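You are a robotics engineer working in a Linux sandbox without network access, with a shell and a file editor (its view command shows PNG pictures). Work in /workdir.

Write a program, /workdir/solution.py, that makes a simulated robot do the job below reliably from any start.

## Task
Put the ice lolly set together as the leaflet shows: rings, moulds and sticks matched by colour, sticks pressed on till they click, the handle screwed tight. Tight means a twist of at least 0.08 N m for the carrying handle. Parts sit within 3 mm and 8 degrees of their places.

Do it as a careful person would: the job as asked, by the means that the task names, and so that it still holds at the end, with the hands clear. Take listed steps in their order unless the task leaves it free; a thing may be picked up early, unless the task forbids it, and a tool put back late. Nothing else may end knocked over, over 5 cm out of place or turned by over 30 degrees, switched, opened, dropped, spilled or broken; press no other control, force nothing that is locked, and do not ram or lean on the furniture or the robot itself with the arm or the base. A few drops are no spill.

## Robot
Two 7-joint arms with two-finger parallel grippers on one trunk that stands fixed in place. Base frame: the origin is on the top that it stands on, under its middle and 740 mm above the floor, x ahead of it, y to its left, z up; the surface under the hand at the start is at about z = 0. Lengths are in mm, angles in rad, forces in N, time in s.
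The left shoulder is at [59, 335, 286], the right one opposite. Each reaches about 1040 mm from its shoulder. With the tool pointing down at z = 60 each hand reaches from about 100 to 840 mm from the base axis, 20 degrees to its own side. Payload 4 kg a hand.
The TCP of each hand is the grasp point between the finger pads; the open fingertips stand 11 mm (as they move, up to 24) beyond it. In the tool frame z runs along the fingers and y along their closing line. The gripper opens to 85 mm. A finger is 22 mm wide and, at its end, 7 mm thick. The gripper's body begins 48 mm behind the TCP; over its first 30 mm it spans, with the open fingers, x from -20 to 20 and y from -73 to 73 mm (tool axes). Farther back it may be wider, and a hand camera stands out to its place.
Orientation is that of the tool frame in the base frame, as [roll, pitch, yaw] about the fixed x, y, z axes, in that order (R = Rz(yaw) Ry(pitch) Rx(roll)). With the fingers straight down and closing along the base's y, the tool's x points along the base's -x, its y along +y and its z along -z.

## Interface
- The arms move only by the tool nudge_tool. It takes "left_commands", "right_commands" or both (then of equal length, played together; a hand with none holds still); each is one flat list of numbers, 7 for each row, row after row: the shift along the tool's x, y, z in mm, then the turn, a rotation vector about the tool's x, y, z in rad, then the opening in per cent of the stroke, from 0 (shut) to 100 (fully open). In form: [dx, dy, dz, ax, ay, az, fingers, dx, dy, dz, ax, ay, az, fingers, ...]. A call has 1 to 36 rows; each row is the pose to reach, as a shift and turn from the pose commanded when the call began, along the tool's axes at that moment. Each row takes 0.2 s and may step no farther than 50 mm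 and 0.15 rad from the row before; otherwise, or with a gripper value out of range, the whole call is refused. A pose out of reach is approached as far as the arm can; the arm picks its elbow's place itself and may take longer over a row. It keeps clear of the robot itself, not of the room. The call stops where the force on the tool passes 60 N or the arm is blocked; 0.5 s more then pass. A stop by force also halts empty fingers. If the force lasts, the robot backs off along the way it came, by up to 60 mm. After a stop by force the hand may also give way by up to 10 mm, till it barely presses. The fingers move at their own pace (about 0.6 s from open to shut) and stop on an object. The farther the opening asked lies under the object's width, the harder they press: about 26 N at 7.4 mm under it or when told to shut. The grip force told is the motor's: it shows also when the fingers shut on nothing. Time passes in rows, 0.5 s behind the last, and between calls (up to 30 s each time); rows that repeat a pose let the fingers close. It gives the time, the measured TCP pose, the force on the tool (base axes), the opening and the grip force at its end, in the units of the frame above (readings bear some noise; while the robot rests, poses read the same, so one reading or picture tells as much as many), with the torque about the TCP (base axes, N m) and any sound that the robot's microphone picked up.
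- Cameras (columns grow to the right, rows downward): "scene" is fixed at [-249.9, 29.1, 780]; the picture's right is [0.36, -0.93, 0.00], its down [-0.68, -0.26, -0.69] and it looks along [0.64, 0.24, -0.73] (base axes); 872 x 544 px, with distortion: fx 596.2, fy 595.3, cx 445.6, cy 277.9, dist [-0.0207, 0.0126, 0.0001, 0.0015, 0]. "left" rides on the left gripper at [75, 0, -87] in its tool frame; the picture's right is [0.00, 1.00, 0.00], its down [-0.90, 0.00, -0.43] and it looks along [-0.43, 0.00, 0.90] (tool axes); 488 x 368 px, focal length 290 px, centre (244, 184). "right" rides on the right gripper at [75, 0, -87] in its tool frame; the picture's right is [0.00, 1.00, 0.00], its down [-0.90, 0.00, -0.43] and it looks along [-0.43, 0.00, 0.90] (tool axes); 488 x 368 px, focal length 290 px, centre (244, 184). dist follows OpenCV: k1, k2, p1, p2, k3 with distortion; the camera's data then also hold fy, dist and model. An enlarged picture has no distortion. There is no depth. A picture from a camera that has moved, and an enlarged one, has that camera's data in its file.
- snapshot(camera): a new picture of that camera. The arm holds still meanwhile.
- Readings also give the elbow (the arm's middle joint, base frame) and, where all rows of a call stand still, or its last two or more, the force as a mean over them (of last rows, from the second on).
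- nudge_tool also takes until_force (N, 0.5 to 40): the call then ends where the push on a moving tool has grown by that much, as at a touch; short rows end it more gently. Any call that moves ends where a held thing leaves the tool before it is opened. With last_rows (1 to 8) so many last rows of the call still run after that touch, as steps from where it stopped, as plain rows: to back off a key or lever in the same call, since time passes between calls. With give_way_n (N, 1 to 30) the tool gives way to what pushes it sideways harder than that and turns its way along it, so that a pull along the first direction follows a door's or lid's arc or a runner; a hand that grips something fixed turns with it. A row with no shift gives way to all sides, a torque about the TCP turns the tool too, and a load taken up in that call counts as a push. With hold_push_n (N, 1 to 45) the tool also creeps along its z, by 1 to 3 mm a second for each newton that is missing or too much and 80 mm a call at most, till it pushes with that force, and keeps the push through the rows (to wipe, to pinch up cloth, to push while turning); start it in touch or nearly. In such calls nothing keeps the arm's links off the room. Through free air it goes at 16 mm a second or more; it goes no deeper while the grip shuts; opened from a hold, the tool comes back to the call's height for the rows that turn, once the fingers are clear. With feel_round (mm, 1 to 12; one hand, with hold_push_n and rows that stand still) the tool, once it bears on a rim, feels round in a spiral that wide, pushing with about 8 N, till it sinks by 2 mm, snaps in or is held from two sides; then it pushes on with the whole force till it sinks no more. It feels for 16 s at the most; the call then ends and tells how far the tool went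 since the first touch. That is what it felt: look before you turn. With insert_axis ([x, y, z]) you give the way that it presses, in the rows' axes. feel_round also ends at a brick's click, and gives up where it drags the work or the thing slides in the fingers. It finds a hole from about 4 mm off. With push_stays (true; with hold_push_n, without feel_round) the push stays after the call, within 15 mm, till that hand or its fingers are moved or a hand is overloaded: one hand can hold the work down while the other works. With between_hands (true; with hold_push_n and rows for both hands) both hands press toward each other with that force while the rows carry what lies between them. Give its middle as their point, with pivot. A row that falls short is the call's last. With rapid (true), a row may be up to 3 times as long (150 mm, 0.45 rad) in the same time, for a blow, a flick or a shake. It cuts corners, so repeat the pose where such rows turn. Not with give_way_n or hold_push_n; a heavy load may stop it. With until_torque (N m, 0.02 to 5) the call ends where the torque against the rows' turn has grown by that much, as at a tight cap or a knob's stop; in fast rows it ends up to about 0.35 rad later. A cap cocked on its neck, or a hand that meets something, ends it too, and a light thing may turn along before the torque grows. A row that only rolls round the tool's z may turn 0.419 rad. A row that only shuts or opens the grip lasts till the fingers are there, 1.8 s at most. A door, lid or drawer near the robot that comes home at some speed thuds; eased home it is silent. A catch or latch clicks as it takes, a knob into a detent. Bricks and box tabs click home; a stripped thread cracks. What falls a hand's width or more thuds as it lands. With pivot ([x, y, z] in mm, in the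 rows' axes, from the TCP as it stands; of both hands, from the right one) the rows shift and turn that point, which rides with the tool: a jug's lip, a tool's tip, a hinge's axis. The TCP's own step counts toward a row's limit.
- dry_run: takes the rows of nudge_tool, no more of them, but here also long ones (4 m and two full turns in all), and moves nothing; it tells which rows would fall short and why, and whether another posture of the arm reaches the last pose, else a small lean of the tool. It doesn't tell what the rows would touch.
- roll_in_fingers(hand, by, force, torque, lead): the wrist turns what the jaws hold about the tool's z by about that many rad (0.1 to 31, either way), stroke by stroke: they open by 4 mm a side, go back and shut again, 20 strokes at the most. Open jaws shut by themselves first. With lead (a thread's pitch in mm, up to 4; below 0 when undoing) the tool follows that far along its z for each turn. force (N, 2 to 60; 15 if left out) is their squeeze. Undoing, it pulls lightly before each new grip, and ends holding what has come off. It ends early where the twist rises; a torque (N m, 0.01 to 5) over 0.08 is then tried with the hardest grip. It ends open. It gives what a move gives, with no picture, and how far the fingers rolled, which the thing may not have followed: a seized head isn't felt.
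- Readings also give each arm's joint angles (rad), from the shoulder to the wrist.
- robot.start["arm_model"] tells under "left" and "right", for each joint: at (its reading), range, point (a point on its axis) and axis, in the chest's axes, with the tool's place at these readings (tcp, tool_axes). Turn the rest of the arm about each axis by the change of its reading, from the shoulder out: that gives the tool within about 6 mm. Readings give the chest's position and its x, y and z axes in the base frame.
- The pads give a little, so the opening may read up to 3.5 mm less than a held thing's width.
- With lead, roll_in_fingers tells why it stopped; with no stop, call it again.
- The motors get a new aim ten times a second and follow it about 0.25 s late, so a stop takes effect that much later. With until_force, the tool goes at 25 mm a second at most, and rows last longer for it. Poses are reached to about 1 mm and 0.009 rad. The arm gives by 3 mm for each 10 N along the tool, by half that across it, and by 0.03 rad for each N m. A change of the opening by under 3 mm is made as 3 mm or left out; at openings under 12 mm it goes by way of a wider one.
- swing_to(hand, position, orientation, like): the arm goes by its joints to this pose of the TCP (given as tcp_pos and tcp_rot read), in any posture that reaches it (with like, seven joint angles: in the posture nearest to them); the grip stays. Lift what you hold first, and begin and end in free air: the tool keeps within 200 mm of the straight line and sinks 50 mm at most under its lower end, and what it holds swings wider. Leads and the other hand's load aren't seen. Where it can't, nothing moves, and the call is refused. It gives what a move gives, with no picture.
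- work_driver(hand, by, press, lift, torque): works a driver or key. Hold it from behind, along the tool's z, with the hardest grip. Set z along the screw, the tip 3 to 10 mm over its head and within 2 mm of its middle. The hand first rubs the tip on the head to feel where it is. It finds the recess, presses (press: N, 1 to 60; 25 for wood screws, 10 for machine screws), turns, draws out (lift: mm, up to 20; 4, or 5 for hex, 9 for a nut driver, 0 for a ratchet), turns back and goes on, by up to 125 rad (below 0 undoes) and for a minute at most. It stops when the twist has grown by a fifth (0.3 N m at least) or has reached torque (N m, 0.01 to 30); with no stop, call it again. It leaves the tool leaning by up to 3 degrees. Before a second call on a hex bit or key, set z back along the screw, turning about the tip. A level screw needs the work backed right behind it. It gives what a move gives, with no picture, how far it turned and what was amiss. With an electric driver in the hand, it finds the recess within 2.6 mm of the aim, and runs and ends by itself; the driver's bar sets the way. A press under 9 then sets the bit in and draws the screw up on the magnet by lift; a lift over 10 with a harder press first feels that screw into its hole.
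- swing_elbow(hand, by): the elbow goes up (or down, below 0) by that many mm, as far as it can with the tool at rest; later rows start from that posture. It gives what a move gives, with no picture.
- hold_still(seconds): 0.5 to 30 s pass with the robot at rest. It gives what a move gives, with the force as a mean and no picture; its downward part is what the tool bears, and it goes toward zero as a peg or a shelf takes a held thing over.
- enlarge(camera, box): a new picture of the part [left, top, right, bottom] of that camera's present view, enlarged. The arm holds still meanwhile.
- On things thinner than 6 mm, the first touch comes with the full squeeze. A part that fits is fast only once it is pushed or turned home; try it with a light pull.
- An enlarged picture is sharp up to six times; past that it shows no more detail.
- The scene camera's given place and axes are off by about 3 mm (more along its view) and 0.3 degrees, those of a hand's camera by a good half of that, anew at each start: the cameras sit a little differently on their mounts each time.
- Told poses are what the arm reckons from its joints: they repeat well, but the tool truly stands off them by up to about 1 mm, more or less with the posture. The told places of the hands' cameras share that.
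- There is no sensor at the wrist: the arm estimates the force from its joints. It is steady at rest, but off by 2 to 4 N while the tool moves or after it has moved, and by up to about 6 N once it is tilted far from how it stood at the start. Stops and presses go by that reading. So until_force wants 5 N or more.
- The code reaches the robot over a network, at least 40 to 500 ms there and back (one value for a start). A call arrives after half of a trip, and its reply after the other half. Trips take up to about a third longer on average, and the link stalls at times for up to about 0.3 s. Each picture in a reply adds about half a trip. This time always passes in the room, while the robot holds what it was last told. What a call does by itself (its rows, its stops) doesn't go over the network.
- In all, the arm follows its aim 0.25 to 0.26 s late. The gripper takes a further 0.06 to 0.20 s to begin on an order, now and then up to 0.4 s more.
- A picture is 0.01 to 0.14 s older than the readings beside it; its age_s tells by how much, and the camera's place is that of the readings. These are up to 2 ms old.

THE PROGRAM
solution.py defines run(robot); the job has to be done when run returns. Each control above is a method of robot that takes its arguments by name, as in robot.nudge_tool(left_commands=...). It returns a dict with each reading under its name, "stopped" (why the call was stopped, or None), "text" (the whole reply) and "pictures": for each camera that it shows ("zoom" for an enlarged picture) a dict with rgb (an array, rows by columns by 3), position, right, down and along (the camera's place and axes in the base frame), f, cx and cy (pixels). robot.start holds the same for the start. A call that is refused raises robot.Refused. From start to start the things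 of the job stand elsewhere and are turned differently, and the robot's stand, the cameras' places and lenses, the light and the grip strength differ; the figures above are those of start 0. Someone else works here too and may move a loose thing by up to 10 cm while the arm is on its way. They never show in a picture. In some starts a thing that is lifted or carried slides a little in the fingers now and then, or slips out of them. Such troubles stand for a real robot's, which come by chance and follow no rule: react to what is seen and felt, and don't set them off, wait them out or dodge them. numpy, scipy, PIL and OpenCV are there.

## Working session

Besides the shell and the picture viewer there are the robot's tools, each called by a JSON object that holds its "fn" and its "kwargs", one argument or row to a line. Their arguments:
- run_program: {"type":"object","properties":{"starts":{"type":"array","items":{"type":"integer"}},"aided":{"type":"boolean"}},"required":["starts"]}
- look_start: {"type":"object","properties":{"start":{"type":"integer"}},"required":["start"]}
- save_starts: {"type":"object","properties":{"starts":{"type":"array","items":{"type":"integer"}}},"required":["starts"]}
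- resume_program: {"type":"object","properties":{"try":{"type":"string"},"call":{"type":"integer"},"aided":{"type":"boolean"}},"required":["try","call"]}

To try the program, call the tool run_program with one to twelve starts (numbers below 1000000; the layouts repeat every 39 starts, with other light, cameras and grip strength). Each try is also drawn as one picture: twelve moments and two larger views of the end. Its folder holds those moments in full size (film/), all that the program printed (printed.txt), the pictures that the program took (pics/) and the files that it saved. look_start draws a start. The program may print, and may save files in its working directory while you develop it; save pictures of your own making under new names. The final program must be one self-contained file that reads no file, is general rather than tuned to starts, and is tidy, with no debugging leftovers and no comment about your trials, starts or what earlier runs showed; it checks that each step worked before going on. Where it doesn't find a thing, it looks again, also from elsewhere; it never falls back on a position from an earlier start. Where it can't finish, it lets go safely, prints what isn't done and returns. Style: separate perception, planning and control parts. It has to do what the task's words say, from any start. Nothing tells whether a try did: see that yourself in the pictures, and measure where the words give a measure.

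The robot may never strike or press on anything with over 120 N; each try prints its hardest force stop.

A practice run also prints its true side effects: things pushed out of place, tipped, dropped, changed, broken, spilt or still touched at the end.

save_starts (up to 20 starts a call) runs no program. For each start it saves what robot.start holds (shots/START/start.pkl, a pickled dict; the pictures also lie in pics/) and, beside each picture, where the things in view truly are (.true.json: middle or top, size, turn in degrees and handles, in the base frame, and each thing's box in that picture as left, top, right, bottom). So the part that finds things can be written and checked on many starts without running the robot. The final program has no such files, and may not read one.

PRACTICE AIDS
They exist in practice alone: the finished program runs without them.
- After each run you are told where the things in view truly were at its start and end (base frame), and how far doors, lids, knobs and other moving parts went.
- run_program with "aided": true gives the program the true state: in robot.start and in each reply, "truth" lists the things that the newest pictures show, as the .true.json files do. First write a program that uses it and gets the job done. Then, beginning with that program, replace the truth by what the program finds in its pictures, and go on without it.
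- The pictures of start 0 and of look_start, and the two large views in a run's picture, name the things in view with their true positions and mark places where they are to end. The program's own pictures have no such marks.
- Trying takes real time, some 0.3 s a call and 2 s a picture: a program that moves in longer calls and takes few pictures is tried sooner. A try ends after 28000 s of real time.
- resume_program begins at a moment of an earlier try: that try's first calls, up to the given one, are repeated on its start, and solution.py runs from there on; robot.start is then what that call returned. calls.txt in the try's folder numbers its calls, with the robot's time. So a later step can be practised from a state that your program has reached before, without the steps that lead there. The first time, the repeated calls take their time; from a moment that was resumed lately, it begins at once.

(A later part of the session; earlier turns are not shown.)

```bash
cd /workdir && head -8 runs/019_start2/printed.txt; sed -n 200,330p src/10_shapes.py; cat src/20_view.py src/35_scene.py
```

```text
push yaw -66.8 xyz [350.6, 380.6, 156.6] M 0.03 F [-9.5, -3.9, 13.7] [32.0, -41.0]  
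0 yaw -89.5 xyz [349.6, 382.2, 156.8] M 0.01 F [-10.9, -0.2, 11.9] [30.0, -63.0]  
1 yaw -112.4 xyz [352.4, 382.4, 156.0] M -0.14 F [-7.6, -0.1, 12.6] [27.0, -86.0]  
2 yaw -135.2 xyz [350.5, 383.4, 156.3] M -0.06 F [-9.6, 2.8, 11.3] [27.0, -109.0]  
3 yaw -157.9 xyz [350.7, 384.3, 156.4] M -0.01 F [-8.9, 5.8, 10.8] [27.0, -132.0]  
4 yaw 178.8 xyz [355.0, 382.8, 155.6] M -0.03 F [-0.8, 2.6, 10.9] [19.0, -155.0]  
5 yaw 156.0 xyz [355.4, 384.4, 155.5] M -0.08 F [-0.7, 7.3, 10.5] [19.0, -178.0]  
open yaw 155.8 xyz [353.3, 381.8, 149.9] M -0.1 F [-0.6, -0.6, -1.9] [19.0, -178.0]  
    ("handle", "stand"): (np.array([BOSS_TOP * UP]), STUD_TOP - BOSS_TOP),
}


@dataclass(eq=False)
class Thing:
    """A fixture or a part; a part's z runs along it, from its foot."""
    kind: str
    colour: str
    pose: Pose
    support: float = 0.0          # the share of its outline that the pictures bear out
    load: tuple = ()              # parts that move with a fixture, in its frame

    @property
    def name(self):
        return f"{self.colour} {self.kind}" if self.colour in COLOURS else self.kind

    @property
    def length(self):
        return PROFILES[self.kind].length if self.kind in PROFILES else 0.0

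    @property
    def axis(self):
        return self.pose.rot[:, 2]

    def at(self, height):
        return self.pose.pos + np.multiply.outer(height, self.axis)

    @property
    def middle(self):
        return self.at(self.length / 2)

    def placed(self, pose):
        return replace(self, pose=pose)

    def carried(self, by):
        """The thing as it stands when the frame that it is given in has this pose."""
        return self.placed(by @ self.pose)

    def offset_from(self, other):
        """How far apart two estimates of a thing are, at their worst."""
        if self.kind in PROFILES:
            ends = np.array([0, self.length])
            return norm(self.at(ends) - other.at(ends)).max()
        return norm(self.pose.apply(RING_FLOORS) - other.pose.apply(RING_FLOORS)).max()

    @cached_property
    def solids(self):
        if self.kind in PROFILES:
            return [Turned(self.pose, PROFILES[self.kind], self.colour)]
        return [replace(solid, pose=self.pose @ solid.pose) for solid in FIXTURES[self.kind] + solids_of(self.load)]

    def skin(self):
        return self.pose.apply(skin_points(self.kind))


@cache
def skin_points(kind):
    """Points all over a part's surface, in its own frame."""
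    profile = PROFILES[kind]
    heights = np.arange(4, profile.length, 8.0)
    rings = [*profile.corners[1:-1], *zip(heights, profile.radius_at(heights))]
    return np.vstack([radius * heading(np.linspace(0, 2 * np.pi, int(radius / 2) + 4, False)) + height * UP
                      for height, radius in rings])


def sockets(kind, fixture):
    return fixture.pose.apply(SOCKETS.get((kind, fixture.kind), [np.zeros((0, 3))])[0])


def holder_of(part, fixtures):
    """The fixture in whose socket a part stands, or None."""
    for fixture in fixtures:
        if part.axis[2] > 0.93 and (norm((sockets(part.kind, fixture) - part.pose.pos) * (1, 1, 0.6)) < 8).any():
            return fixture
    return None


def solids_of(things):
    return [solid for thing in things for solid in thing.solids]


TABLE = Box.spanning((-2000, -2000, -400), (2000, 2000, 0), tint=None)
# The mast between the arms: its foot, bracket and pole.
MAST = [Turned(ORIGIN, Profile((0, 48), (70, 48)), None), Box.spanning((-50, -30, 70), (84, 30, 118), tint=None),
        Box.spanning((-30, -30, 0), (30, 30, 900), axial_pose((10, 0, 100), (-0.18, 0, 1)), None)]
COLUMN = Profile((0, 54), (336, 54))              # an arm's fixed first link

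STROKE = 85.0


def fingertip(width):
    """How far the fingertips stand beyond the TCP at this opening."""
    return float(np.interp(width, (0, 17, 38, 60, 85), (24, 23.5, 22, 18.5, 11)))


def finger_balls(width):
    """Spheres (x, y, z, radius in the tool frame) that fill the finger on the +y side, and its linkage."""
    tip, pad = fingertip(width), width / 2
    knuckle = np.array([pad + 22, tip - 50])
    crank = np.array([np.interp(width, (0, 38, 85), (53, 60, 62)), np.interp(width, (0, 38, 85), (-63, -73, -87))])
    finger = [(x, pad + 3, tip - 3, 3.3) for x in (-7.7, 0, 7.7)]
    finger += [(x, pad + y, tip - 1, 1.2) for x in (-9.8, 9.8) for y in (1.2, 5.3)]
    finger += [(x, pad + 3, tip - z, 3) for x in (-8, 8) for z in (9, 16, 23, 30)]
    finger += [(x, pad + 7, tip - z, 7) for x in (-3, 3) for z in (12, 22, 32)]
    linkage = [(x, pad + 9, tip - 44, 9) for x in (-6, 6)]
    linkage += [(x, *(knuckle + (crank - knuckle) * t), 8.5) for x in (-6, 6) for t in (0, 0.33, 0.67, 1)]
    linkage += [(x, (pad + 7) * (1 - t) + 13 * t, (tip - 44) * (1 - t) - 78 * t, 8) for x in (-12, 12) for t in (0.25, 0.6)]
    return np.array(finger), np.array(linkage)


@cache
def gripper_balls(width):
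    """Spheres that fill the gripper, its camera and the wrist, in the tool frame: centres and radii."""
    finger = np.vstack(finger_balls(width))
    rows = [*finger, *finger * (1, -1, 1, 1), (0, 0, -67, 20), (0, -23, -85, 21), (0, 23, -85, 21)]
    rows += [(*(26 * heading(a)[:2]), -115, 15) for a in np.arange(8) * np.pi / 4]
    rows += [(0, 0, z, 41) for z in (-140, -170, -200, -230)] + [(0, 0, z, 48) for z in (-265, -305)]
    rows += [(-42, 0, -96, 19), (-42, 0, -110, 19), (82, 0, -100, 20), (54, 0, -114, 9)]
    rows += [(62, y, -152, 15) for y in (-33, -11, 11, 33)] + [(42, y, -152, 15) for y in (-33, 33)]
    rows = np.array(rows, float)
    return rows[:, :3], rows[:, 3]


# ======================================================================================
# Perception: pictures
# ======================================================================================

TINTS = (*COLOURS, "pale")


def chroma(rgb):
    """Two measures that shade hardly changes: red against green, and how bluish a pixel is.

    Wood, card and white plastic differ in the second alone."""
    red, green, blue = cv2.split(np.log(cv2.GaussianBlur(rgb, (0, 0), 0.7) + 6))
    return red - green + 0.47 * (blue - green), blue - green


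class Eye:
    """What is learnt about a hand's camera: how it sees the table's wood, and how it sits on its mount."""

    def __init__(self):
        self.wood = None
        self.mount = ORIGIN

    def balance(self, views):
        measures = np.array([chroma(view.rgb[:len(view.rgb) * 3 // 5]) for view in views])
        self.wood = float(np.median(measures[:, 0])), float(np.percentile(measures[:, 1], 35))


class View:
    """One picture of a hand's camera."""

    def __init__(self, picture, eye, tool, width):
        self.eye, self.rgb = eye, picture["rgb"].astype(np.float32)
        axes = np.column_stack([picture[name] for name in ("right", "down", "along")])
        self.told = Pose(np.array(picture["position"], float), Rotation.from_matrix(axes).as_matrix())
        self.focal, self.centre = picture["f"], np.array([picture["cx"], picture["cy"]]) - 0.5
        self.open = self.beside_fingers(tool, width)

    @property
    def camera(self):
        return self.told @ self.eye.mount

    def project(self, points):
        local = self.camera.local(points)
        return self.centre + self.focal * local[..., :2] / np.maximum(local[..., 2:], 1)

    def beside_fingers(self, tool, width):
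        """The pixels that the hand's own fingers don't hide."""
        mask = np.ones(self.rgb.shape[:2], np.float32)
        corners = np.array(list(itertools.product((-1, 1), repeat=3)))
        for balls in finger_balls(width):
            points = (balls[:, None, :3] + (balls[:, None, 3:] + 0.7) * corners).reshape(-1, 3)
            for side in (1, -1):
                self.blank(mask, tool.apply(points * (1, side, 1)))
        return mask

    def blank(self, mask, points):
        """Sets the mask to 0 where the hull of these points is."""
        if len(points):
            cv2.fillConvexPoly(mask, cv2.convexHull(np.clip(self.project(points), -2e4, 2e4).astype(np.int32)), 0)

    def beside(self, solids, margin=0.0):
        """The pixels that these turned solids don't cover."""
        mask, circle = np.ones_like(self.open), heading(np.arange(24) * np.pi / 12)
        for solid in solids:
            rings = [solid.pose.apply((radius + margin) * circle + height * UP) for height, radius in solid.profile.corners]
            for points in map(np.vstack, zip(rings, rings[1:])):
                self.blank(mask, points[self.camera.local(points)[:, 2] > 20])
        return mask

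    @cached_property
    def tints(self):
        """How much each pixel has of each tint. Pale runs from the table's wood, at 0, to white, at 1."""
        ruddy, bluish = (measure - wood for measure, wood in zip(chroma(self.rgb), self.eye.wood))
        light = np.log(cv2.GaussianBlur(self.rgb[..., 1], (0, 0), 0.7) + 6)
        dark = np.clip(np.median(light[:len(light) * 3 // 5]) - light, 0, 0.8)
        blue = ramp(bluish + 0.3 * dark, 0.44, 0.66) * ramp(ruddy, 0.2, 0.1)      # its flanks mirror the wood
        green = ramp(ruddy, -0.08, -0.32) * ramp(bluish, 0.55, 0.35)
        red = ramp(ruddy, 0.08, 0.3)
        pale = np.clip(bluish / 0.4, -0.2, 1) * np.maximum(1 - blue - green - red, 0)
        return np.dstack([blue, green, red, pale]).astype(np.float32)

    def sample(self, image, points):
        """The image's values at points (N, K, 3); 0 outside it."""
        return cv2.remap(image, self.project(points).astype(np.float32), None, cv2.INTER_LINEAR)

    def covers(self, points):
        return self.sample(self.open, points[None])[0] > 0.99


# ======================================================================================
# Perception: fitting shapes to the edges in pictures
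# ======================================================================================

@dataclass
class Edges:
    """Points on a thing's outline, and how far along their normals one picture has the edge."""
    points: np.ndarray
    normals: np.ndarray
    offsets: np.ndarray
    contrasts: np.ndarray
    pixel: float                  # a pixel's size at the thing


def open_outline(solid, view, others):
    """The part of a solid's outline that is in the picture, isn't hidden and has another tint behind it."""
    eye = view.camera.pos
    points, normals = solid.outline(eye)
    keep = view.covers(points) if len(points) else np.zeros(0, bool)
    points, normals = points[keep], normals[keep]
    starts, sights = (points + 0.9 * normals)[:, None], unit(points - eye)[:, None]
    before = starts - sights * np.geomspace(3, 240, 40)[:, None]
    keep = gaps([other for other in others if other is not solid], before, far=1).min(-1, initial=1) > 0.3
    if isinstance(solid, Turned):
        alike = [other for other in others if other is not solid and other.tint == solid.tint != "pale"]
        keep &= gaps([solid], starts + sights * np.sinh(np.linspace(-2, 2, 51))[:, None] * 25, far=1).min(-1, initial=1) > 0.3
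        keep &= gaps(alike, starts + sights * np.arange(-6, 250, 6)[:, None], far=3).min(-1, initial=3) > 1.5
    return points[keep], normals[keep]


def find_edges(solid, view, others, reach):
    """Looks up to reach mm to either side of the outline for a step from the solid's tint to another."""
    points, normals = open_outline(solid, view, others)
    if len(points) < 3:
        return None
    pixel = np.median(view.camera.local(points)[:, 2]) / view.focal
    step = max(pixel / 2, reach / 16)
    count = int(reach / step) + 2
    offsets = np.arange(-count - 4, count + 5) * step
    probes = points[:, None] + offsets[:, None] * normals[:, None]
    tint, rgb = view.sample(view.tints, probes)[..., TINTS.index(solid.tint)], view.sample(view.rgb, probes)
    contrast = np.clip((tint[:, :-8] - tint[:, 8:]) * (3 if solid.tint == "pale" else 1), 0, 1)
    steepness = norm(rgb[:, 5:-3] - rgb[:, 3:-5])
    in_view = view.sample(view.open, probes)
    merit = steepness * contrast * (1 - 0.4 * (offsets[4:-4] / offsets[-5]) ** 2) * in_view[:, :-8] * in_view[:, 8:]
    rows, best = np.arange(len(points)), merit[:, 1:-1].argmax(1) + 1
    low, peak, high = (steepness[rows, best + k] for k in (-1, 0, 1))
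    shift = np.clip((high - low) / np.maximum(2 * (2 * peak - low - high), 1e-3), -1, 1)
    return Edges(points, normals, offsets[best + 4] + shift * step, contrast[rows, best], pixel)


def twist_rows(edges, about, axes):
    """How each edge point moves along its normal with a shift and a turn about a point, in these axes."""
    return np.hstack([edges.normals @ axes, np.cross(edges.points - about, edges.normals) @ axes])


def twisted(pose, twist, about, axes):
    spin = from_rotvec(axes @ twist[3:])
    return Pose(about + spin @ (pose.pos - about) + axes @ twist[:3], spin @ pose.rot)


# How far a first estimate may be off: shifts and turns, one standard deviation each.
LOOSE = np.array([10, 10, 10, 0.3, 0.3, 0.3])
ON_THE_TABLE = np.array([10, 10, 0.15, 1e-4, 1e-4, 0.1])
CLOSE_UP_FIXTURE = np.array([10, 10, 0.5, 0.002, 0.002, 0.1])
CLOSE_UP_STANDING = np.array([6, 6, 0.7, 0.015, 0.015, 0.015])
CLOSE_UP_LYING = np.array([6, 6, 1.2, 0.04, 0.04, 0.1])
IN_ITS_SEAT = np.array([0.7, 0.7, 2, 0.005, 0.005, 0.005])
IN_THE_FINGERS = np.array([1, 0.8, 1, 0.015, 0.02, 0.02])         # these two in the tool's axes
SLID_IN_THE_FINGERS = np.array([3, 0.8, 3, 0.015, 0.06, 0.02])
SWELL = 0.3                       # how much fatter or thinner than it is a thing may look
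MOUNT = np.array([1.2, 1.2, 1.8, 0.003, 0.003, 0.003])


def fit(things, views, around=(), reaches=(7, 4, 2.5), spread=None, axes=ORIGIN.rot, eyes=()):
    """The things, moved until their outlines lie on the pictures' edges.

    around are the solids that may hide them. The mounts of the eyes named are set right as well."""
    if not things:
        return []
    spreads = [(LOOSE if thing.kind in PROFILES else ON_THE_TABLE) if spread is None else spread for thing in things]
    stiffness = np.concatenate([*spreads, *[MOUNT] * len(eyes), np.full(len(things), SWELL)]) ** -2.0
    moved = np.zeros(len(stiffness))
    for reach in reaches:
        others, found = [*around, *solids_of(things)], []
        for (index, thing), view in itertools.product(enumerate(things), views):
            for edges in filter(None, (find_edges(solid, view, others, reach) for solid in thing.solids if solid.tint)):
                rows = np.zeros((len(edges.points), len(things) + len(eyes), 6))
                rows[:, index] = twist_rows(edges, thing.middle, axes)
                if view.eye in eyes:
                    rows[:, len(things) + eyes.index(view.eye)] = -twist_rows(edges, view.camera.pos, view.camera.rot)
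                found.append((rows.reshape(len(rows), -1), edges.offsets, edges.contrasts,
                              np.full(len(rows), 0.3 + 0.7 * edges.pixel), np.full(len(rows), index)))
        if not found:
            return [replace(thing, support=0.0) for thing in things]
        rows, offsets, contrasts, noise, owners = map(np.concatenate, zip(*found))
        rows = np.hstack([rows, np.eye(len(things))[owners]])
        change, moved[-len(things):] = np.zeros(len(moved)), 0
        for tolerance in np.geomspace(reach / 1.5, reach / 5, 6):
            weights = contrasts / noise ** 2 / (1 + ((offsets - rows @ change) / tolerance) ** 2) ** 2
            change = np.linalg.solve(rows.T @ (rows * weights[:, None]) + np.diag(stiffness),
                                     rows.T @ (weights * offsets) - stiffness * moved)
        moved += change
        borne_out = (np.abs(offsets - rows @ change) < 0.4 + 1.1 * noise) * ramp(contrasts, 0.1, 0.4)
        twists = change[:-len(things)].reshape(-1, 6)
        things = [replace(thing, pose=twisted(thing.pose, twist, thing.middle, axes),
                          support=borne_out[owners == index].sum() / ((owners == index).sum() + 8))
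                  for (index, thing), twist in zip(enumerate(things), twists)]
        for eye, twist in zip(eyes, twists[len(things):]):
            eye.mount = eye.mount @ Pose(twist[:3], from_rotvec(twist[3:]))
    return things


# ======================================================================================
# Perception: the scene as far as it is known
# ======================================================================================

SEEN = 0.45                       # the support from which on a close picture is taken to show a thing
GLIMPSED = 0.3                    # the same for a part that is known to have gone into its seat
SLIDE_AREA, SLIDE_TOLL = 30.0, 2.0                # mm² that show a slide in the fingers, and for each mm of it
TALLEST = 280.0                   # nothing on the table reaches higher


class Seat(NamedTuple):
    """A place on the stand: for a mould or a stick at one of the rings, or for the handle."""
    kind: str
    index: int = 0

    @property
    def colour(self):
        return "pale" if self.kind == "handle" else RING_COLOURS[self.index]


SEATS = [*(Seat(kind, ring) for kind in ("mould", "stick") for ring in range(6)), Seat("handle")]


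class Scene:
    """The fixtures, the parts that are in no hand, and the surroundings."""

    def __init__(self, columns):
        self.robot = [*MAST, *columns]
        self.fixtures, self.parts = {}, []
        self.fastened = set()     # the seats whose stick has clicked, or whose handle is tight
        self.surroundings = [replace(TABLE, pose=TABLE.pose.shifted(TALLEST * UP))]       # till it has been seen
        self.bare = np.zeros((0, 3))

    @property
    def stand(self):
        return self.fixtures["stand"]

    def solids(self, *without):
        things = [thing for thing in (*self.fixtures.values(), *self.parts) if thing not in without]
        return [*self.surroundings, *self.robot, *solids_of(things)]

    def seated(self, seat):
        """The part as it is to stand in a seat."""
        return Thing(seat.kind, seat.colour, axial_pose(sockets(seat.kind, self.stand)[seat.index]))

    def seat_of(self, part):
        if holder_of(part, [self.stand]):
            seat = Seat(part.kind, int(norm(sockets(part.kind, self.stand) - part.pose.pos).argmin()))
            return seat if seat.colour == part.colour else None
        return None

    def occupants(self):
        return {seat: part for part in self.parts if (seat := self.seat_of(part))}

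    def loose(self):
        return [part for part in self.parts if not self.seat_of(part)]

    def settled(self, part, instead_of):
        return settled(part, self.fixtures.values(), self.solids(instead_of))

    def revise(self, old, new):
        self.parts[self.parts.index(old)] = new

    def move_stand(self, stand):
        """Takes the stand, with all that it carries, to be as newly found."""
        change = stand.pose @ self.stand.pose.inverse()
        for part in self.occupants().values():
            self.revise(part, part.carried(change))
        self.fixtures["stand"] = replace(stand, load=())

    def check_part(self, part, views):
        """Fits a part to close pictures and returns it as they have it, or None if they don't show it."""
        if seat := self.seat_of(part):
            return self.occupants()[seat] if self.check_stand(views) and self.shows(seat, views) else None
        spread = CLOSE_UP_STANDING if part.axis[2] > 0.99 else CLOSE_UP_LYING
        found, = fit([part], views, self.solids(part), reaches=(9, 6, 4, 2), spread=spread)
        if found.support < SEEN:
            return None
        found = self.settled(found, part)
        self.revise(part, found)
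        return found

    def check_stand(self, views):
        """Fits the stand and its load to close pictures; tells whether they show it."""
        occupants = self.occupants()
        load = tuple(self.seated(seat).carried(self.stand.pose.inverse()) for seat in occupants if seat.kind != "handle")
        around = self.solids(self.stand, *(part for part in occupants.values() if part.kind != "handle"))
        stand, = fit([replace(self.stand, load=load)], views, around, reaches=(8, 5, 3, 2), spread=CLOSE_UP_FIXTURE)
        if stand.support > SEEN:
            self.move_stand(stand)
        return stand.support > SEEN

    def shows(self, seat, views):
        """Whether the pictures bear out the part in a seat; a stick vouches for the mould that it hides."""
        occupants = self.occupants()
        if seat.kind == "mould" and Seat("stick", seat.index) in occupants and self.shows(Seat("stick", seat.index), views):
            return True
        found, = fit([occupants[seat]], views, self.solids(occupants[seat]), reaches=(4, 2.5), spread=IN_ITS_SEAT)
        return found.support > GLIMPSED

    def take_in(self, views, eyes, held):
        """Finds everything but the parts held anew in pictures of the whole table; tells whether they show the fixtures."""
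        found = find_fixtures(views, eyes)
        if "stand" in found and "stand" in self.fixtures:
            stand = found.pop("stand")
            if stand.pose.rot[:, 0] @ self.stand.pose.rot[:, 0] < 0:       # it looks the same from opposite sides
                stand = stand.placed(Pose(stand.pose.pos, stand.pose.rot @ turn(UP, np.pi)))
            self.move_stand(stand)
        self.fixtures.update(found)
        if len(self.fixtures) < len(FIXTURES):
            return False
        fixtures = list(self.fixtures.values())
        volume = Volume(views, fixtures)
        riders = [part for seat, part in self.occupants().items() if self.shows(seat, views)]
        parts = find_parts(views, volume, fixtures, [TABLE, *self.robot], [*riders, *held], self.loose())
        things = fit([*fixtures, *parts], views, [*self.robot, *solids_of(riders)], reaches=(3, 2), eyes=eyes)
        self.fixtures, self.parts = dict(zip(self.fixtures, things)), [*riders, *things[len(fixtures):]]
        self.surroundings = [TABLE, find_wall(volume, self.fixtures["leaflet"]),
                             *find_clutter(volume, [*self.robot, *solids_of(things)])]
        self.parts = [self.settled(part, part) for part in self.parts]
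        self.fastened &= set(self.occupants())
        self.bare = find_bare_table(volume)
        return True


def check_held(held, view, tool, around):
    """The part in the fingers, in the tool frame, as a picture taken at this tool pose has it.

    One picture leaves much open, so the part is taken to sit as before unless another place explains clearly more."""
    def fitted(change, reaches, spread):
        return fit([held.carried(tool @ change)], [view], around, reaches, spread, tool.rot)[0]

    kept = fitted(ORIGIN, (4, 2.5, 1.5), IN_THE_FINGERS)
    if kept.support > 0.85:
        return kept.carried(tool.inverse())
    alike = [solid for solid in around if solid.tint == held.colour and isinstance(solid, Turned)]
    pixel = norm(tool.pos - view.camera.pos) / view.focal
    evidence = (2 * ramp(view.tints[..., TINTS.index(held.colour)], 0.1, 0.5) - 1) * view.open * view.beside(alike, 1)

    def merit(part):
        """The area of the part's tint that it covers, less that of other tints, less a toll for having moved."""
        return (evidence * (1 - view.beside(part.solids))).sum() * pixel ** 2 - SLIDE_TOLL * part.offset_from(kept)

    down, grip = unit(tool.rot[2] * (-1, 0, -1)), np.array([0, 0, 12.0])
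    changes = [Pose(grip - turn(Y, pivot) @ grip + slide, turn(Y, pivot)) for pivot in (0, 0.25, -0.25, 0.5, -0.5)
               for slide in (0 * X, 9 * down, 18 * down, 9 * held.axis, -9 * held.axis)]
    moved = [part for change in changes if (part := fitted(change, (8, 5, 3, 1.5), SLID_IN_THE_FINGERS)).support > SEEN]
    best = max([kept, *moved], key=lambda part: merit(part) - SLIDE_AREA * (part is not kept))
    return best.carried(tool.inverse())
```

```bash
cd /workdir && cat src/40_kin.py src/50_route.py src/52_holds.py src/54_plan.py
```

```text
# ======================================================================================
# Planning: kinematics
# ======================================================================================

class Kinematics:
    """One arm as the robot describes it; joint vectors may be stacked along a first axis."""

    SWIVELS = np.radians([0, 20, -20, 40, -40, 60, -60])          # of the elbow, from its highest place
    AWKWARDNESS = np.tile(1.5 * SWIVELS ** 2, 2)                  # of each of postures()

    def __init__(self, model, chest):
        self.reference = np.array(model["at"])
        self.limits = np.array(model["range"])
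        self.limits[0] = np.clip(self.limits[0], -2.4, 2.4)       # the arm isn't to swing round behind the robot
        self.points = chest.apply(np.array(model["point"]))
        self.axes = unit(np.array(model["axis"]) @ chest.rot.T)
        axes = Rotation.from_matrix(np.array(model["tool_axes"]).T).as_matrix()
        self.tool = chest @ Pose(np.array(model["tcp"]), axes)
        tool, points, axes = self.chain(np.zeros((1, 7)))
        self.signs = np.sign(axes[0].sum(-1))
        self.roll_sign = np.sign(axes[0, 6] @ tool.rot[0, :, 2])
        self.upright_tool = tool.rot[0]
        self.shoulder = np.array([*points[0, 0, :2], points[0, 1, 2]])
        self.column = Turned(axial_pose(self.shoulder * (1, 1, 0)), COLUMN, None)
        self.upper, self.fore, self.wrist = np.diff([*points[0, 1::2, 2], tool.pos[0, 2]])

    def chain(self, q):
        """The tool's poses, and a point and the direction of each joint's axis."""
        rot, shift = np.broadcast_to(np.eye(3), (len(q), 3, 3)), np.zeros((len(q), 3))
        points, axes = [], []
        for point, axis, angle in zip(self.points, self.axes, (q - self.reference).T):
            points.append(rot @ point + shift)
            axes.append(rot @ axis)
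            rot = rot @ turn(axis, angle)
            shift = points[-1] - rot @ point
        return Pose(shift, rot) @ self.tool, np.stack(points, 1), np.stack(axes, 1)

    def forward(self, q):
        return self.chain(np.atleast_2d(q))[0][0]

    def room(self, q):
        """How far the tightest joint is from its stop; a straight elbow counts as a stop too."""
        room = np.minimum(q - self.limits[:, 0], self.limits[:, 1] - q)
        room[..., 3] = np.minimum(room[..., 3] + 0.08, (q[..., 3] - 0.25) * 0.8)
        return room.min(-1)

    def postures(self, tool):
        """Nearly exact joint solutions (N, M, 7) for tool poses (N), and which of them exist (N, M)."""
        reach = tool.pos - self.wrist * tool.rot[..., 2] - self.shoulder
        span = norm(reach)[:, None]
        bend = (span ** 2 - self.upper ** 2 - self.fore ** 2) / (2 * self.upper * self.fore)
        along = unit(reach)[:, None]
        above = unit(UP - along * along[..., 2:])
        out = np.cos(self.SWIVELS)[:, None] * above + np.sin(self.SWIVELS)[:, None] * np.cross(along, above)
        lean = np.clip((span ** 2 + self.upper ** 2 - self.fore ** 2) / (2 * span * self.upper), -1, 1)[..., None]
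        upper = lean * along + np.sqrt(1 - lean ** 2) * out
        a1, a2 = np.arctan2(upper[..., 1], upper[..., 0]), np.arccos(np.clip(upper[..., 2], -1, 1))
        rot = turn(UP, a1) @ turn(Y, a2)
        fore = np.einsum("nmji,nmj->nmi", rot, reach[:, None] - self.upper * upper)
        a3 = np.arctan2(fore[..., 1], fore[..., 0])
        a4 = np.broadcast_to(np.arccos(np.clip(bend, -1, 1)), a3.shape)
        rest = np.swapaxes(rot @ turn(UP, a3) @ turn(Y, a4), -1, -2) @ (tool.rot @ self.upright_tool.T)[:, None]
        a5, a6 = np.arctan2(rest[..., 1, 2], rest[..., 0, 2]), np.arccos(np.clip(rest[..., 2, 2], -1, 1))
        a7 = np.arctan2(rest[..., 2, 1], -rest[..., 2, 0])
        over = np.abs(a3) > np.pi / 2             # the upper arm leans back, past the upright
        a1, a2, a3 = a1 + np.pi * over, np.where(over, -a2, a2), a3 + np.pi * over
        q = np.concatenate([np.stack([a1, a2, a3, a4, *wrist], -1)
                            for wrist in ((a5, a6, a7), (a5 + np.pi, -a6, a7 + np.pi))], 1)
        q = wrap(q * self.signs)
        return q, (np.abs(bend) < 1) & (self.room(q) > 0)

    def solve(self, tool, q, rounds=8):
        """Joints for a tool pose by least motion from q, or None where they don't get there."""
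        q = np.array(q, float)
        for _ in range(rounds):
            now, points, axes = self.chain(q[None])
            error = np.concatenate([(tool.pos - now.pos[0]) / 300, to_rotvec(tool.rot @ now.rot[0].T)])
            if norm(error) < 1e-3:
                return q
            jacobian = np.hstack([np.cross(axes[0], now.pos - points[0]) / 300, axes[0]]).T
            step = jacobian.T @ np.linalg.solve(jacobian @ jacobian.T + 1e-4 * np.eye(6), error)
            q += step * min(1, 0.4 / np.abs(step).max())
        return None

    def balls(self, q):
        """Spheres that fill the upper arm (five), the forearm (five) and, roughly, the hand (three)."""
        tool, points, _ = self.chain(q)
        t = np.linspace(0.2, 1, 5)[:, None]
        shoulder, elbow, wrist = (points[:, i, None] for i in (1, 3, 5))
        centres = [shoulder + t * (elbow - shoulder), elbow + t * (wrist - elbow),
                   tool.apply(np.array([(0, 0, -215), (25, 0, -125), (0, 0, -35)]))]
        return np.concatenate(centres, 1), np.array([62.0] * 5 + [56, 52, 50, 50, 54] + [52, 80, 65])

    def body(self, q):
        """The arm in one posture, as a solid."""
        centres, radii = self.balls(q[None])
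        return Balls(centres[0], radii)


# ======================================================================================
# Planning: room for an arm, and routes through it
# ======================================================================================

class Space:
    """Where one arm may go among solids and beside the other arm. Joint vectors are stacked along a first axis."""

    MARGIN = 25.0                                                 # kept on a route, where its ends allow
    LEVERS = np.array([700, 700, 450, 550, 350, 350, 110])        # the farthest anything moves for each rad

    def __init__(self, kinematics, solids, other_arm):
        self.kinematics, self.solids, self.other_arm = kinematics, solids, other_arm
        self.beside_column = [solid for solid in solids if solid is not kinematics.column]

    def link_gaps(self, q):
        """The least gap of the arm's links to the solids, of the hand to its own upper arm, and between the arms."""
        centres, radii = self.kinematics.balls(q)
        own = norm(centres[:, -3:, None] - centres[:, None, :5]) - radii[-3:, None] - radii[:5]
        return np.min([gaps(self.beside_column, centres[:, :-3], radii[:-3], far=60).min(-1), own.min((1, 2)),
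                       gaps([self.other_arm], centres, radii, far=60).min(-1)], 0)

    def arm_gaps(self, q, balls):
        """The least gap of the whole arm, whose hand and load fill these balls."""
        centres, radii = balls
        hand = gaps(self.solids, self.kinematics.chain(q)[0].apply(centres), radii, far=self.MARGIN + 5).min(-1)
        return np.minimum(hand, self.link_gaps(q) - 5)

    def posture_costs(self, q):
        """What joint vectors cost for being near a joint's stop or near the solids; infinite if too near."""
        room, gap = self.kinematics.room(q), self.link_gaps(q)
        costs = 3 * ramp(room, 0.45, 0.05) ** 2 + 3 * ramp(gap, 60, 15) ** 2
        return np.where((room > 0.07) & (gap > 15), costs, np.inf)

    def best_postures(self, tools, now):
        """For each row of tool poses (N, K) the posture that serves them all best: cost and joints (N, K, 7)."""
        count, along = tools.pos.shape[:2]
        q, exists = self.kinematics.postures(Pose(tools.pos.reshape(-1, 3), tools.rot.reshape(-1, 3, 3)))
        q, exists = q.reshape(count, along, -1, 7), exists.reshape(count, along, -1)
        costs = np.full(exists.shape, np.inf)
        steady = np.broadcast_to((exists.all(1) & (np.ptp(q, axis=1).max(-1) < 1.2))[:, None], exists.shape)
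        costs[steady] = self.posture_costs(q[steady])
        costs = costs.max(1) + self.kinematics.AWKWARDNESS + 0.12 * np.abs(q[:, 0] - now).max(-1)
        best = costs.argmin(1)
        return costs[np.arange(count), best], q[np.arange(count), :, best]

    def raised(self, q):
        """Postures that have the tool straight above where it is at q."""
        tool, found = self.kinematics.forward(q), []
        for height in (50, 120, 220):
            q = self.kinematics.solve(tool.shifted(height * UP), q)
            if q is None:
                break
            found.append(q)
        return found

    def scattered(self, near, count, rng):
        """Random postures: some round those given, some between them, some anywhere high over the table."""
        one, other = rng.choice(near, (2, count))
        between = one + rng.random((count, 7)) * (other - one)
        places = self.kinematics.shoulder * (0, 0.6, 0) + rng.uniform((150, -350, 280), (550, 350, 520), (count, 3))
        axes = frame_about(unit(rng.normal(0, 0.35, (count, 3)) - UP)) @ turn(UP, rng.uniform(0, 2 * np.pi, count))
        q, exists = self.kinematics.postures(Pose(places, axes))
        anywhere = q[np.arange(count), (rng.random(exists.shape) * exists).argmax(1)]
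        return np.vstack([one, between, anywhere]) + rng.normal(0, 0.25, (3 * count, 7))

    def route(self, start, goal, balls, rng):
        """Postures from start to goal between which the joints may swing evenly, or None."""
        ends, halfway = np.array([start, goal]), (start + goal) / 2
        end_gaps = self.arm_gaps(ends, balls)
        near = np.array([halfway, *self.raised(start), *self.raised(goal), *self.raised(halfway)])
        for margin, count in ((self.MARGIN, 0), (self.MARGIN, 25), (0.8 * self.MARGIN, 60), (0.5 * self.MARGIN, 120)):

            def is_clear(q):
                away = np.abs(q[:, None] - ends) @ self.LEVERS
                return self.arm_gaps(q, balls) > np.minimum(margin, (np.minimum(end_gaps - 3, 10) + 0.05 * away).min(-1))

            nodes = np.vstack([near, self.scattered(near, count, rng)]) if count else near
            path = self.shortest(np.vstack([ends, nodes[(self.kinematics.room(nodes) > 0.05) & is_clear(nodes)]]), is_clear)
            if path is not None:
                return path
        return None

    def shortest(self, nodes, is_clear):
        """The shortest clear path from the first node to the second; a swing is checked only once it is wanted."""
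        steps = np.abs(nodes[:, None] - nodes)
        lengths, checked = steps.max(-1) + steps @ self.LEVERS / 1000 + 0.3, set()
        for _ in range(500):
            before, path = dijkstra(lengths, indices=1, return_predecessors=True)[1], [0]
            if before[0] < 0:
                break
            while path[-1] != 1:
                path.append(before[path[-1]])
            for a, b in set(zip(path, path[1:])) - checked:
                along = np.linspace(nodes[a], nodes[b], int(steps[a, b] @ self.LEVERS / 16) + 5)
                if not (is_clear(along[2::4]).all() and is_clear(along).all()):
                    lengths[a, b] = lengths[b, a] = 0
                    break
                checked.add((a, b))
            else:
                return nodes[path]
        return None


# ======================================================================================
# Planning: ways to hold a part, and to get at it
# ======================================================================================

STANDOFF = 110.0                  # a straight way in or out is this long
# The straight stretches that the fingers may take a part by: from, to.
SHANKS = {"mould": [(62, 78)], "stick": [(59, 93), (4, 48)], "handle": [(111, 127), (34, 105), (0, 16)]}


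@dataclass(eq=False)
class Hold:
    tool: Pose                    # in the part's frame
    slant: float                  # of the fingers to the part; 0 is straight from its top
    width: int
    cost: float
    firm: bool                    # whether the shank held stays outside when the part is seated


def make_hold(kind, shank, height, slant, depth):
    """The fingers round a shank, with the part's axis at this height depth mm beyond the TCP; None if that fails."""
    profile = PROFILES[kind]
    width = round(2 * float(profile.radius_at(np.mean(shank))))
    tool = Pose(height * UP, turn(Y, np.pi + slant)).backed(depth)
    x, _, z = tool.local(np.outer(np.arange(*shank), UP)).T
    bite = np.minimum(11 - np.abs(x), np.minimum(fingertip(width) - z, z + 12))
    centres, radii = gripper_balls(width + 4)
    swept = np.vstack([tool.backed(by).apply(centres) for by in (-1, 6, 15, 30)])
    if bite.max() < 4 or gaps([Turned(ORIGIN, profile)], swept, np.tile(radii, 4)).min() < 0.5:
        return None
    return Hold(tool, slant, width, 2 * ramp(bite.max(), 10, 3) ** 2 + ramp((bite > 0).sum(), 16, 6), shank[0] > 30)


@cache
def axial_holds(kind):
    """The hold straight from the top, which presses and screws."""
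    return [make_hold(kind, SHANKS[kind][0], {"mould": 74, "stick": 84.5, "handle": 129}[kind], 0.0, 0)]


@cache
def all_holds(kind):
    holds = list(axial_holds(kind))
    for shank, slant, depth in itertools.product(SHANKS[kind], np.radians(range(15, 151, 15)), (6, 12, 16, 20)):
        for height in np.linspace(shank[0] + 8, shank[1] - 8, 1 + (shank[1] - shank[0]) // 20):
            holds += [make_hold(kind, shank, height, side * slant, depth) for side in (1, -1)]
    return [hold for hold in holds if hold]


def way_out(part, solids):
    """The direction in which a part comes away most freely, or None where something lies on it."""
    ways = unit([UP, *(UP + lean * heading(angle) for lean in (0.3, 0.8) for angle in np.arange(8) * np.pi / 4)])
    lifts = np.array([3, 6, 10, 16, 25, 40, 60, 85, STANDOFF])
    gap = gaps(solids, part.skin() + (ways[:, None] * lifts[:, None])[:, :, None], far=8).min(-1)
    merit = np.where(gap.min(-1) > -2, gap.mean(-1) + 6 * ways[:, 2], -np.inf)
    return ways[merit.argmax()] if np.isfinite(merit.max()) else None


def crowding(tools, moves, width, solids):
    """What tool poses (N) cost for how near the gripper comes to the solids when it shifts by moves (..., 3)."""
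    centres, radii = gripper_balls(width)
    wanted = np.interp(centres[:, 2], (-130, -30, 10), (22, 10, 6))
    grazing = 2 * UP              # the fingertips may come down to what a part lies on
    gap = gaps(solids, tools.apply(centres)[:, None] + (moves + grazing)[..., None, :], radii, far=wanted.max())
    share = (gap / wanted).min((1, 2), initial=1)
    return np.where(share > 0.22, 6 * (1 - share) ** 2, np.inf)


@dataclass(eq=False)
class Access:
    """How an arm gets at a part in one pose: the bare hand comes and goes along the fingers, the part along way."""
    hand: str
    part: Thing
    hold: Hold
    tool: Pose
    opening: float
< truncated lines 279-280 >
...r way
    lifted: np.ndarray
    cost: float

    def tool_at(self, part):
        """The tool's pose for the same hold on the part, when that is found to lie a little differently."""
        spin = rotation_onto(self.part.axis, part.axis)
        return Pose(part.pose.pos + spin @ (self.tool.pos - self.part.pose.pos), spin @ self.tool.rot)


def free_tools(part, holds, way, solids, sift):
    """The spins of holds of one width that leave the gripper room: the holds' indices, tools, openings, costs.

    With sift, only the most promising of the holds that slant alike is followed up at each spin."""
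    width, steps = holds[0].width, np.array([0, 12, 30, 60, STANDOFF])[:, None]
    spins = np.radians(np.arange(0, 360, 15 if part.axis[2] > 0.8 else 7.5))
    tools = part.pose @ Pose(np.zeros((len(spins), 3)), turn(UP, spins)) @ Pose(
        np.array([[hold.tool.pos] for hold in holds]), np.array([[hold.tool.rot] for hold in holds]))
    downward = tools.rot[..., 2, 2] < -0.1
    promise = np.full(downward.shape, np.inf)
    promise[downward] = crowding(tools[downward], 0 * UP, width + 7, solids)
    if sift:
        promise += [[hold.cost] for hold in holds]
        slants = np.array([hold.slant for hold in holds])
        for alike in slants == np.unique(slants)[:, None]:
            promise[alike[:, None] & (promise > promise[alike].min(0))] = np.inf
    index, spin = np.nonzero(np.isfinite(promise))
    tools = tools[index, spin]
    carrying = crowding(tools, steps * way, width, solids)
    costs, openings = np.full(len(index), np.inf), np.zeros(len(index))
    for opening, narrowness in ((width + 20, 0), (width + 12, 0.6), (width + 7, 1.8)):
        rest = np.flatnonzero(costs > carrying + narrowness)
        bare = crowding(tools[rest], -steps * tools.rot[rest, None, :, 2], opening, solids)
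        tried = np.maximum(carrying[rest], bare) + narrowness
        openings[rest[tried < costs[rest]]] = opening
        costs[rest] = np.minimum(costs[rest], tried)
    costs += 0.8 * np.arccos(np.clip(-tools.rot[:, 2, 2], -1, 1)) ** 2
    free = np.isfinite(costs)
    return index[free], tools[free], openings[free], costs[free]


# ======================================================================================
# Planning: what to move next, and how
# ======================================================================================

# How the fingers may slant to a part at most when it is put into its seat.
SEATING_SLANT = {"mould": np.radians(65), "stick": np.radians(80), "handle": np.radians(65)}
# The tilts from the upright at which a part comes to rest on the table, the handier first.
RESTING_TILTS = {"mould": np.radians([0, 86.5]), "stick": np.radians([72.6, 110.5]), "handle": np.radians([87.1])}
DETOUR = 3.5                      # what it costs to set a part down on its way
# The joints of an idle arm: folded, with the hand high and away from the work.
PARKED = {hand: np.array([pan, -0.25, 0, 1.65, 0, 1.7, 0]) for hand, pan in zip(HANDS, (-0.85, 0.85))}


@dataclass(eq=False)
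class Transfer:
    """A part is taken, and put into a seat or, with none, on the table."""
    take: Access
    put: Access
    seat: Seat | None
    cost: float


def other_hand(hand):
    return HANDS[1 - HANDS.index(hand)]


def cheapest(options):
    return min(filter(None, options), key=lambda option: option.cost, default=None)


def effort(takes):
    """What the easiest of these takes costs, with the detour that an unfirm hold entails."""
    return min((take.cost + DETOUR * (not take.hold.firm) for take in takes), default=50.0)


def resting(part, place, tilt, yaw):
    """The part at rest on the table, its middle over a place and its axis at this tilt from the upright."""
    axis = np.cos(tilt) * UP + np.sin(tilt) * heading(yaw)
    heights, radii = PROFILES[part.kind].corners.T
    foot = place - part.length / 2 * axis * (1, 1, 0) + (radii * np.sin(tilt) - heights * np.cos(tilt)).max() * UP
    return part.placed(axial_pose(foot, axis))


class Planner:
    """Plans in a scene, for arms that tell their kinematics and joints; one works while the other is parked."""

    def __init__(self, scene, arms):
        self.scene, self.arms, self.rng = scene, arms, np.random.default_rng(0)
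        self.shunned = []         # hands and tool poses with which something went wrong
        self.halves = None        # the stand's two halves, in the order in which they are filled

    def space(self, hand, solids):
        other = self.arms[other_hand(hand)]
        return Space(self.arms[hand].kinematics, solids, other.kinematics.body(PARKED[other.hand]))

    def posture(self, hand, tool):
        """The best joints for a tool pose in free air, or None."""
        costs, joints = self.space(hand, self.scene.solids()).best_postures(tool[None, None], self.arms[hand].joints)
        return joints[0, 0] if np.isfinite(costs[0]) else None

    def route(self, hand, goal, balls):
        arm, other = self.arms[hand], self.arms[other_hand(hand)]
        space = Space(arm.kinematics, self.scene.solids(), other.kinematics.body(other.joints))
        return space.route(arm.joints, goal, balls, self.rng)

    def shun(self, access):
        self.shunned.append((access.hand, access.tool))

    def aversion(self, hand, tools):
        """What tool poses cost for being like those with which this hand has failed."""
        return sum(3 * ramp(norm(tools.pos - tool.pos), 40, 15) * ramp(norm(norm(tools.rot - tool.rot)), 1.0, 0.2)
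                   for failed, tool in self.shunned if failed == hand)

    def accesses(self, part, holds, solids, hands=HANDS, sift=False):
        """The best access to a part with each hand and hold that has one."""
        way = UP if holder_of(part, self.scene.fixtures.values()) else way_out(part, solids)
        found = {}
        for width in sorted({hold.width for hold in holds}) if way is not None else ():
            group = [hold for hold in holds if hold.width == width]
            index, tools, openings, costs = free_tools(part, group, way, solids, sift)
            ends = Pose(np.stack([tools.pos, tools.backed(STANDOFF).pos, tools.pos + STANDOFF * way], 1),
                        np.repeat(tools.rot[:, None], 3, 1))
            for hand in hands if len(index) else ():
                totals, joints = self.space(hand, solids).best_postures(ends, self.arms[hand].joints)
                totals += costs + self.aversion(hand, tools)
                for k in sorted(np.flatnonzero(np.isfinite(totals)), key=lambda k: -totals[k]):
                    hold = group[index[k]]
                    found[hand, hold] = Access(hand, part, hold, tools[k], openings[k], way, *joints[k, 1:], totals[k])
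        return found

    def takes(self, part, holds, solids):
        """The best ways to take a part, one for each hand, width and slant; their cost includes the hold's."""
        takes = [replace(access, cost=access.cost + access.hold.cost)
                 for access in self.accesses(part, holds, solids, sift=True).values()]
        return list({(take.hand, take.hold.width, take.hold.slant): take
                     for take in sorted(takes, key=lambda take: -take.cost)}.values())

    def transfer(self, takes, goal, solids, seat=None):
        """The cheapest transfer that begins with one of these takes and leaves the part as the goal stands."""
        hands = [hand for hand in HANDS if any(take.hand == hand for take in takes)]
        puts = self.accesses(goal, list({take.hold: None for take in takes}), solids, hands)
        return cheapest(Transfer(take, put, seat, take.cost + put.cost + bool(seat) * abs(take.hold.slant))
                        for take in takes if (put := puts.get((take.hand, take.hold))))

    def into_seat(self, takes, seat, solids):
        firm = [take for take in takes if abs(take.hold.slant) < SEATING_SLANT[seat.kind] and take.hold.firm]
        return self.transfer(firm, self.scene.seated(seat), solids, seat)

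    def rests(self, part, solids):
        """Poses in which a part may be set down, at a few spots of bare table, the handiest first."""
        places = self.scene.bare
        room = gaps([solid for solid in solids if solid is not TABLE], places + 30 * UP, far=130)
        reach = np.min([np.abs(norm((places - arm.kinematics.shoulder)[:, :2]) - 430) for arm in self.arms.values()], 0)
        merit = room - 0.2 * reach - 0.12 * norm(places - self.scene.stand.pose.pos) - 0.05 * norm(places - part.middle)
        spots = []
        for place in places[[k for k in np.argsort(-merit) if room[k] > 75]]:
            if len(spots) < 3 and all(norm(place - spot) > 160 for spot in spots):
                spots.append(place)
        return [resting(part, spot, tilt, yaw) for tilt in RESTING_TILTS[part.kind] for spot in spots
                for yaw in np.arange(8 if tilt else 1) * np.pi / 4]

    def aside(self, takes, seats, solids, beat=np.inf):
        """The best transfer to the table from where the part goes on into one of the seats, if it costs under beat."""
        best = None
        floor = min((take.cost for take in takes), default=np.inf) + DETOUR
        for rest in self.rests(takes[0].part, solids) if floor < beat else ():
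            first = self.transfer(takes, rest, solids)
            if first and first.cost + DETOUR < beat:
                onward = self.takes(rest, (axial_holds if rest.axis[2] > 0.9 else all_holds)(rest.kind), solids)
                then = cheapest(self.into_seat(onward, seat, solids) for seat in seats)
                cost = first.cost + DETOUR + (then.cost if then else 3 * DETOUR + effort(onward))
                if cost < beat:
                    best, beat = replace(first, cost=cost), cost
                if beat < floor + 4:
                    break
        return best

    def seats_for(self, part, seats=SEATS):
        occupants = self.scene.occupants()
        return [seat for seat in seats if (seat.kind, seat.colour) == (part.kind, part.colour) and seat not in occupants]

    def out_of_the_way(self, part):
        solids = self.scene.solids(part)
        return self.aside(self.takes(part, all_holds(part.kind), solids), self.seats_for(part), solids)

    def filling(self, seats):
        """The best transfer towards filling one of these seats: straight in if that is easy enough."""
        wanted = {part: mine for part in self.scene.loose() if (mine := self.seats_for(part, seats))}
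        solids, best = {part: self.scene.solids(part) for part in wanted}, None
        for holds in (axial_holds, all_holds):
            takes = {part: self.takes(part, holds(part.kind), solids[part]) for part in wanted}
            best = cheapest(self.into_seat(takes[part], seat, solids[part]) for part in wanted for seat in wanted[part])
            if best and best.cost < 4:
                return best
        for part in sorted(wanted, key=lambda part: effort(takes[part])):
            best = self.aside(takes[part], wanted[part], solids[part], best.cost - 1 if best else np.inf) or best
        return best or self.unblocking(wanted)

    def unblocking(self, parts):
        """A transfer that takes away a loose part which keeps the hands from one of these."""
        for part, other in itertools.product(parts, self.scene.loose()):
            if other is not part and norm(other.middle - part.middle) < 140:
                before, after = (self.effort_for(part, self.scene.solids(part, *gone)) for gone in ((), (other,)))
                if after < before - 3 and (transfer := self.out_of_the_way(other)):
                    return transfer
        return None

    def effort_for(self, part, solids):
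        return effort(self.takes(part, all_holds(part.kind), solids))

    def rescue(self):
        """A transfer that takes a stick or the handle away from where the moulds, once seated, would shut it in."""
        moulds = solids_of(self.scene.seated(seat) for seat in SEATS if seat.kind == "mould")
        for part in self.scene.loose():
            near = gaps(moulds, part.skin(), far=60).min() < 50
            if part.kind != "mould" and near and not holder_of(part, self.scene.fixtures.values()):
                now, later = (self.effort_for(part, self.scene.solids(part) + more) for more in ([], moulds))
                if later > max(now + 2, 4.5) and (transfer := self.out_of_the_way(part)):
                    return transfer
        return None

    def steps(self):
        """The seats in the leaflet's steps: three neighbouring moulds, the other three, their sticks, the handle."""
        if self.halves is None:
            rings, leaflet = sockets("mould", self.scene.stand), self.scene.fixtures["leaflet"].pose.pos
            self.halves = sorted([(2, 1, 0), (5, 4, 3)], key=lambda half: norm(rings[half[1]] - leaflet))
        return [*([Seat(kind, ring) for ring in half] for kind in ("mould", "stick") for half in self.halves),
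                [Seat("handle")]]

    def next_transfer(self):
        """What to move next; a later step is begun only when nothing more can be done for an earlier one."""
        occupants = self.scene.occupants()
        if not occupants and (transfer := self.rescue()):
            return transfer
        for step in self.steps():
            ready = [seat for seat in step if seat.kind != "stick" or Seat("mould", seat.index) in occupants]
            if transfer := self.filling(ready):
                return transfer
        return None

    def onward(self, transfer, held):
        """The transfer, planned anew for the part as it now sits in the fingers; else any way to set it down."""
        tool = held.pose.inverse()
        hold = replace(transfer.take.hold, tool=tool, slant=angle_between(-tool.rot[:, 2], UP))
        takes, solids = [replace(transfer.take, hold=hold, cost=0.0)], self.scene.solids()
        if transfer.seat in self.seats_for(held):
            planned = self.into_seat(takes, transfer.seat, solids)
        else:
            planned = None if transfer.seat else self.transfer(takes, transfer.put.part, solids)
        return planned or self.aside(takes, self.seats_for(held), solids)

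    def from_the_top(self, part):
        """The best access for pressing or screwing a seated part."""
        return cheapest(self.takes(part, axial_holds(part.kind), self.scene.solids(part)))

    def free_roll(self, hand, balls, part):
        """How far a hand round a part may roll back and forth from where it is."""
        arm, rolls = self.arms[hand], np.arange(-45, 46) * 0.1
        q = np.tile(arm.joints, (len(rolls), 1))
        q[:, 6] += rolls * arm.kinematics.roll_sign
        blocked = self.space(hand, self.scene.solids(part)).arm_gaps(q, balls) < 3
        back, forth = (side * np.abs(rolls[blocked & (side * rolls > 0)]).min(initial=9) for side in (-1, 1))
        free = rolls[(back < rolls) & (rolls < forth) & (np.abs(q[:, 6]) < 1.55)]
        return (free[0], free[-1]) if len(free) > 5 else (-0.3, 0.3)
```

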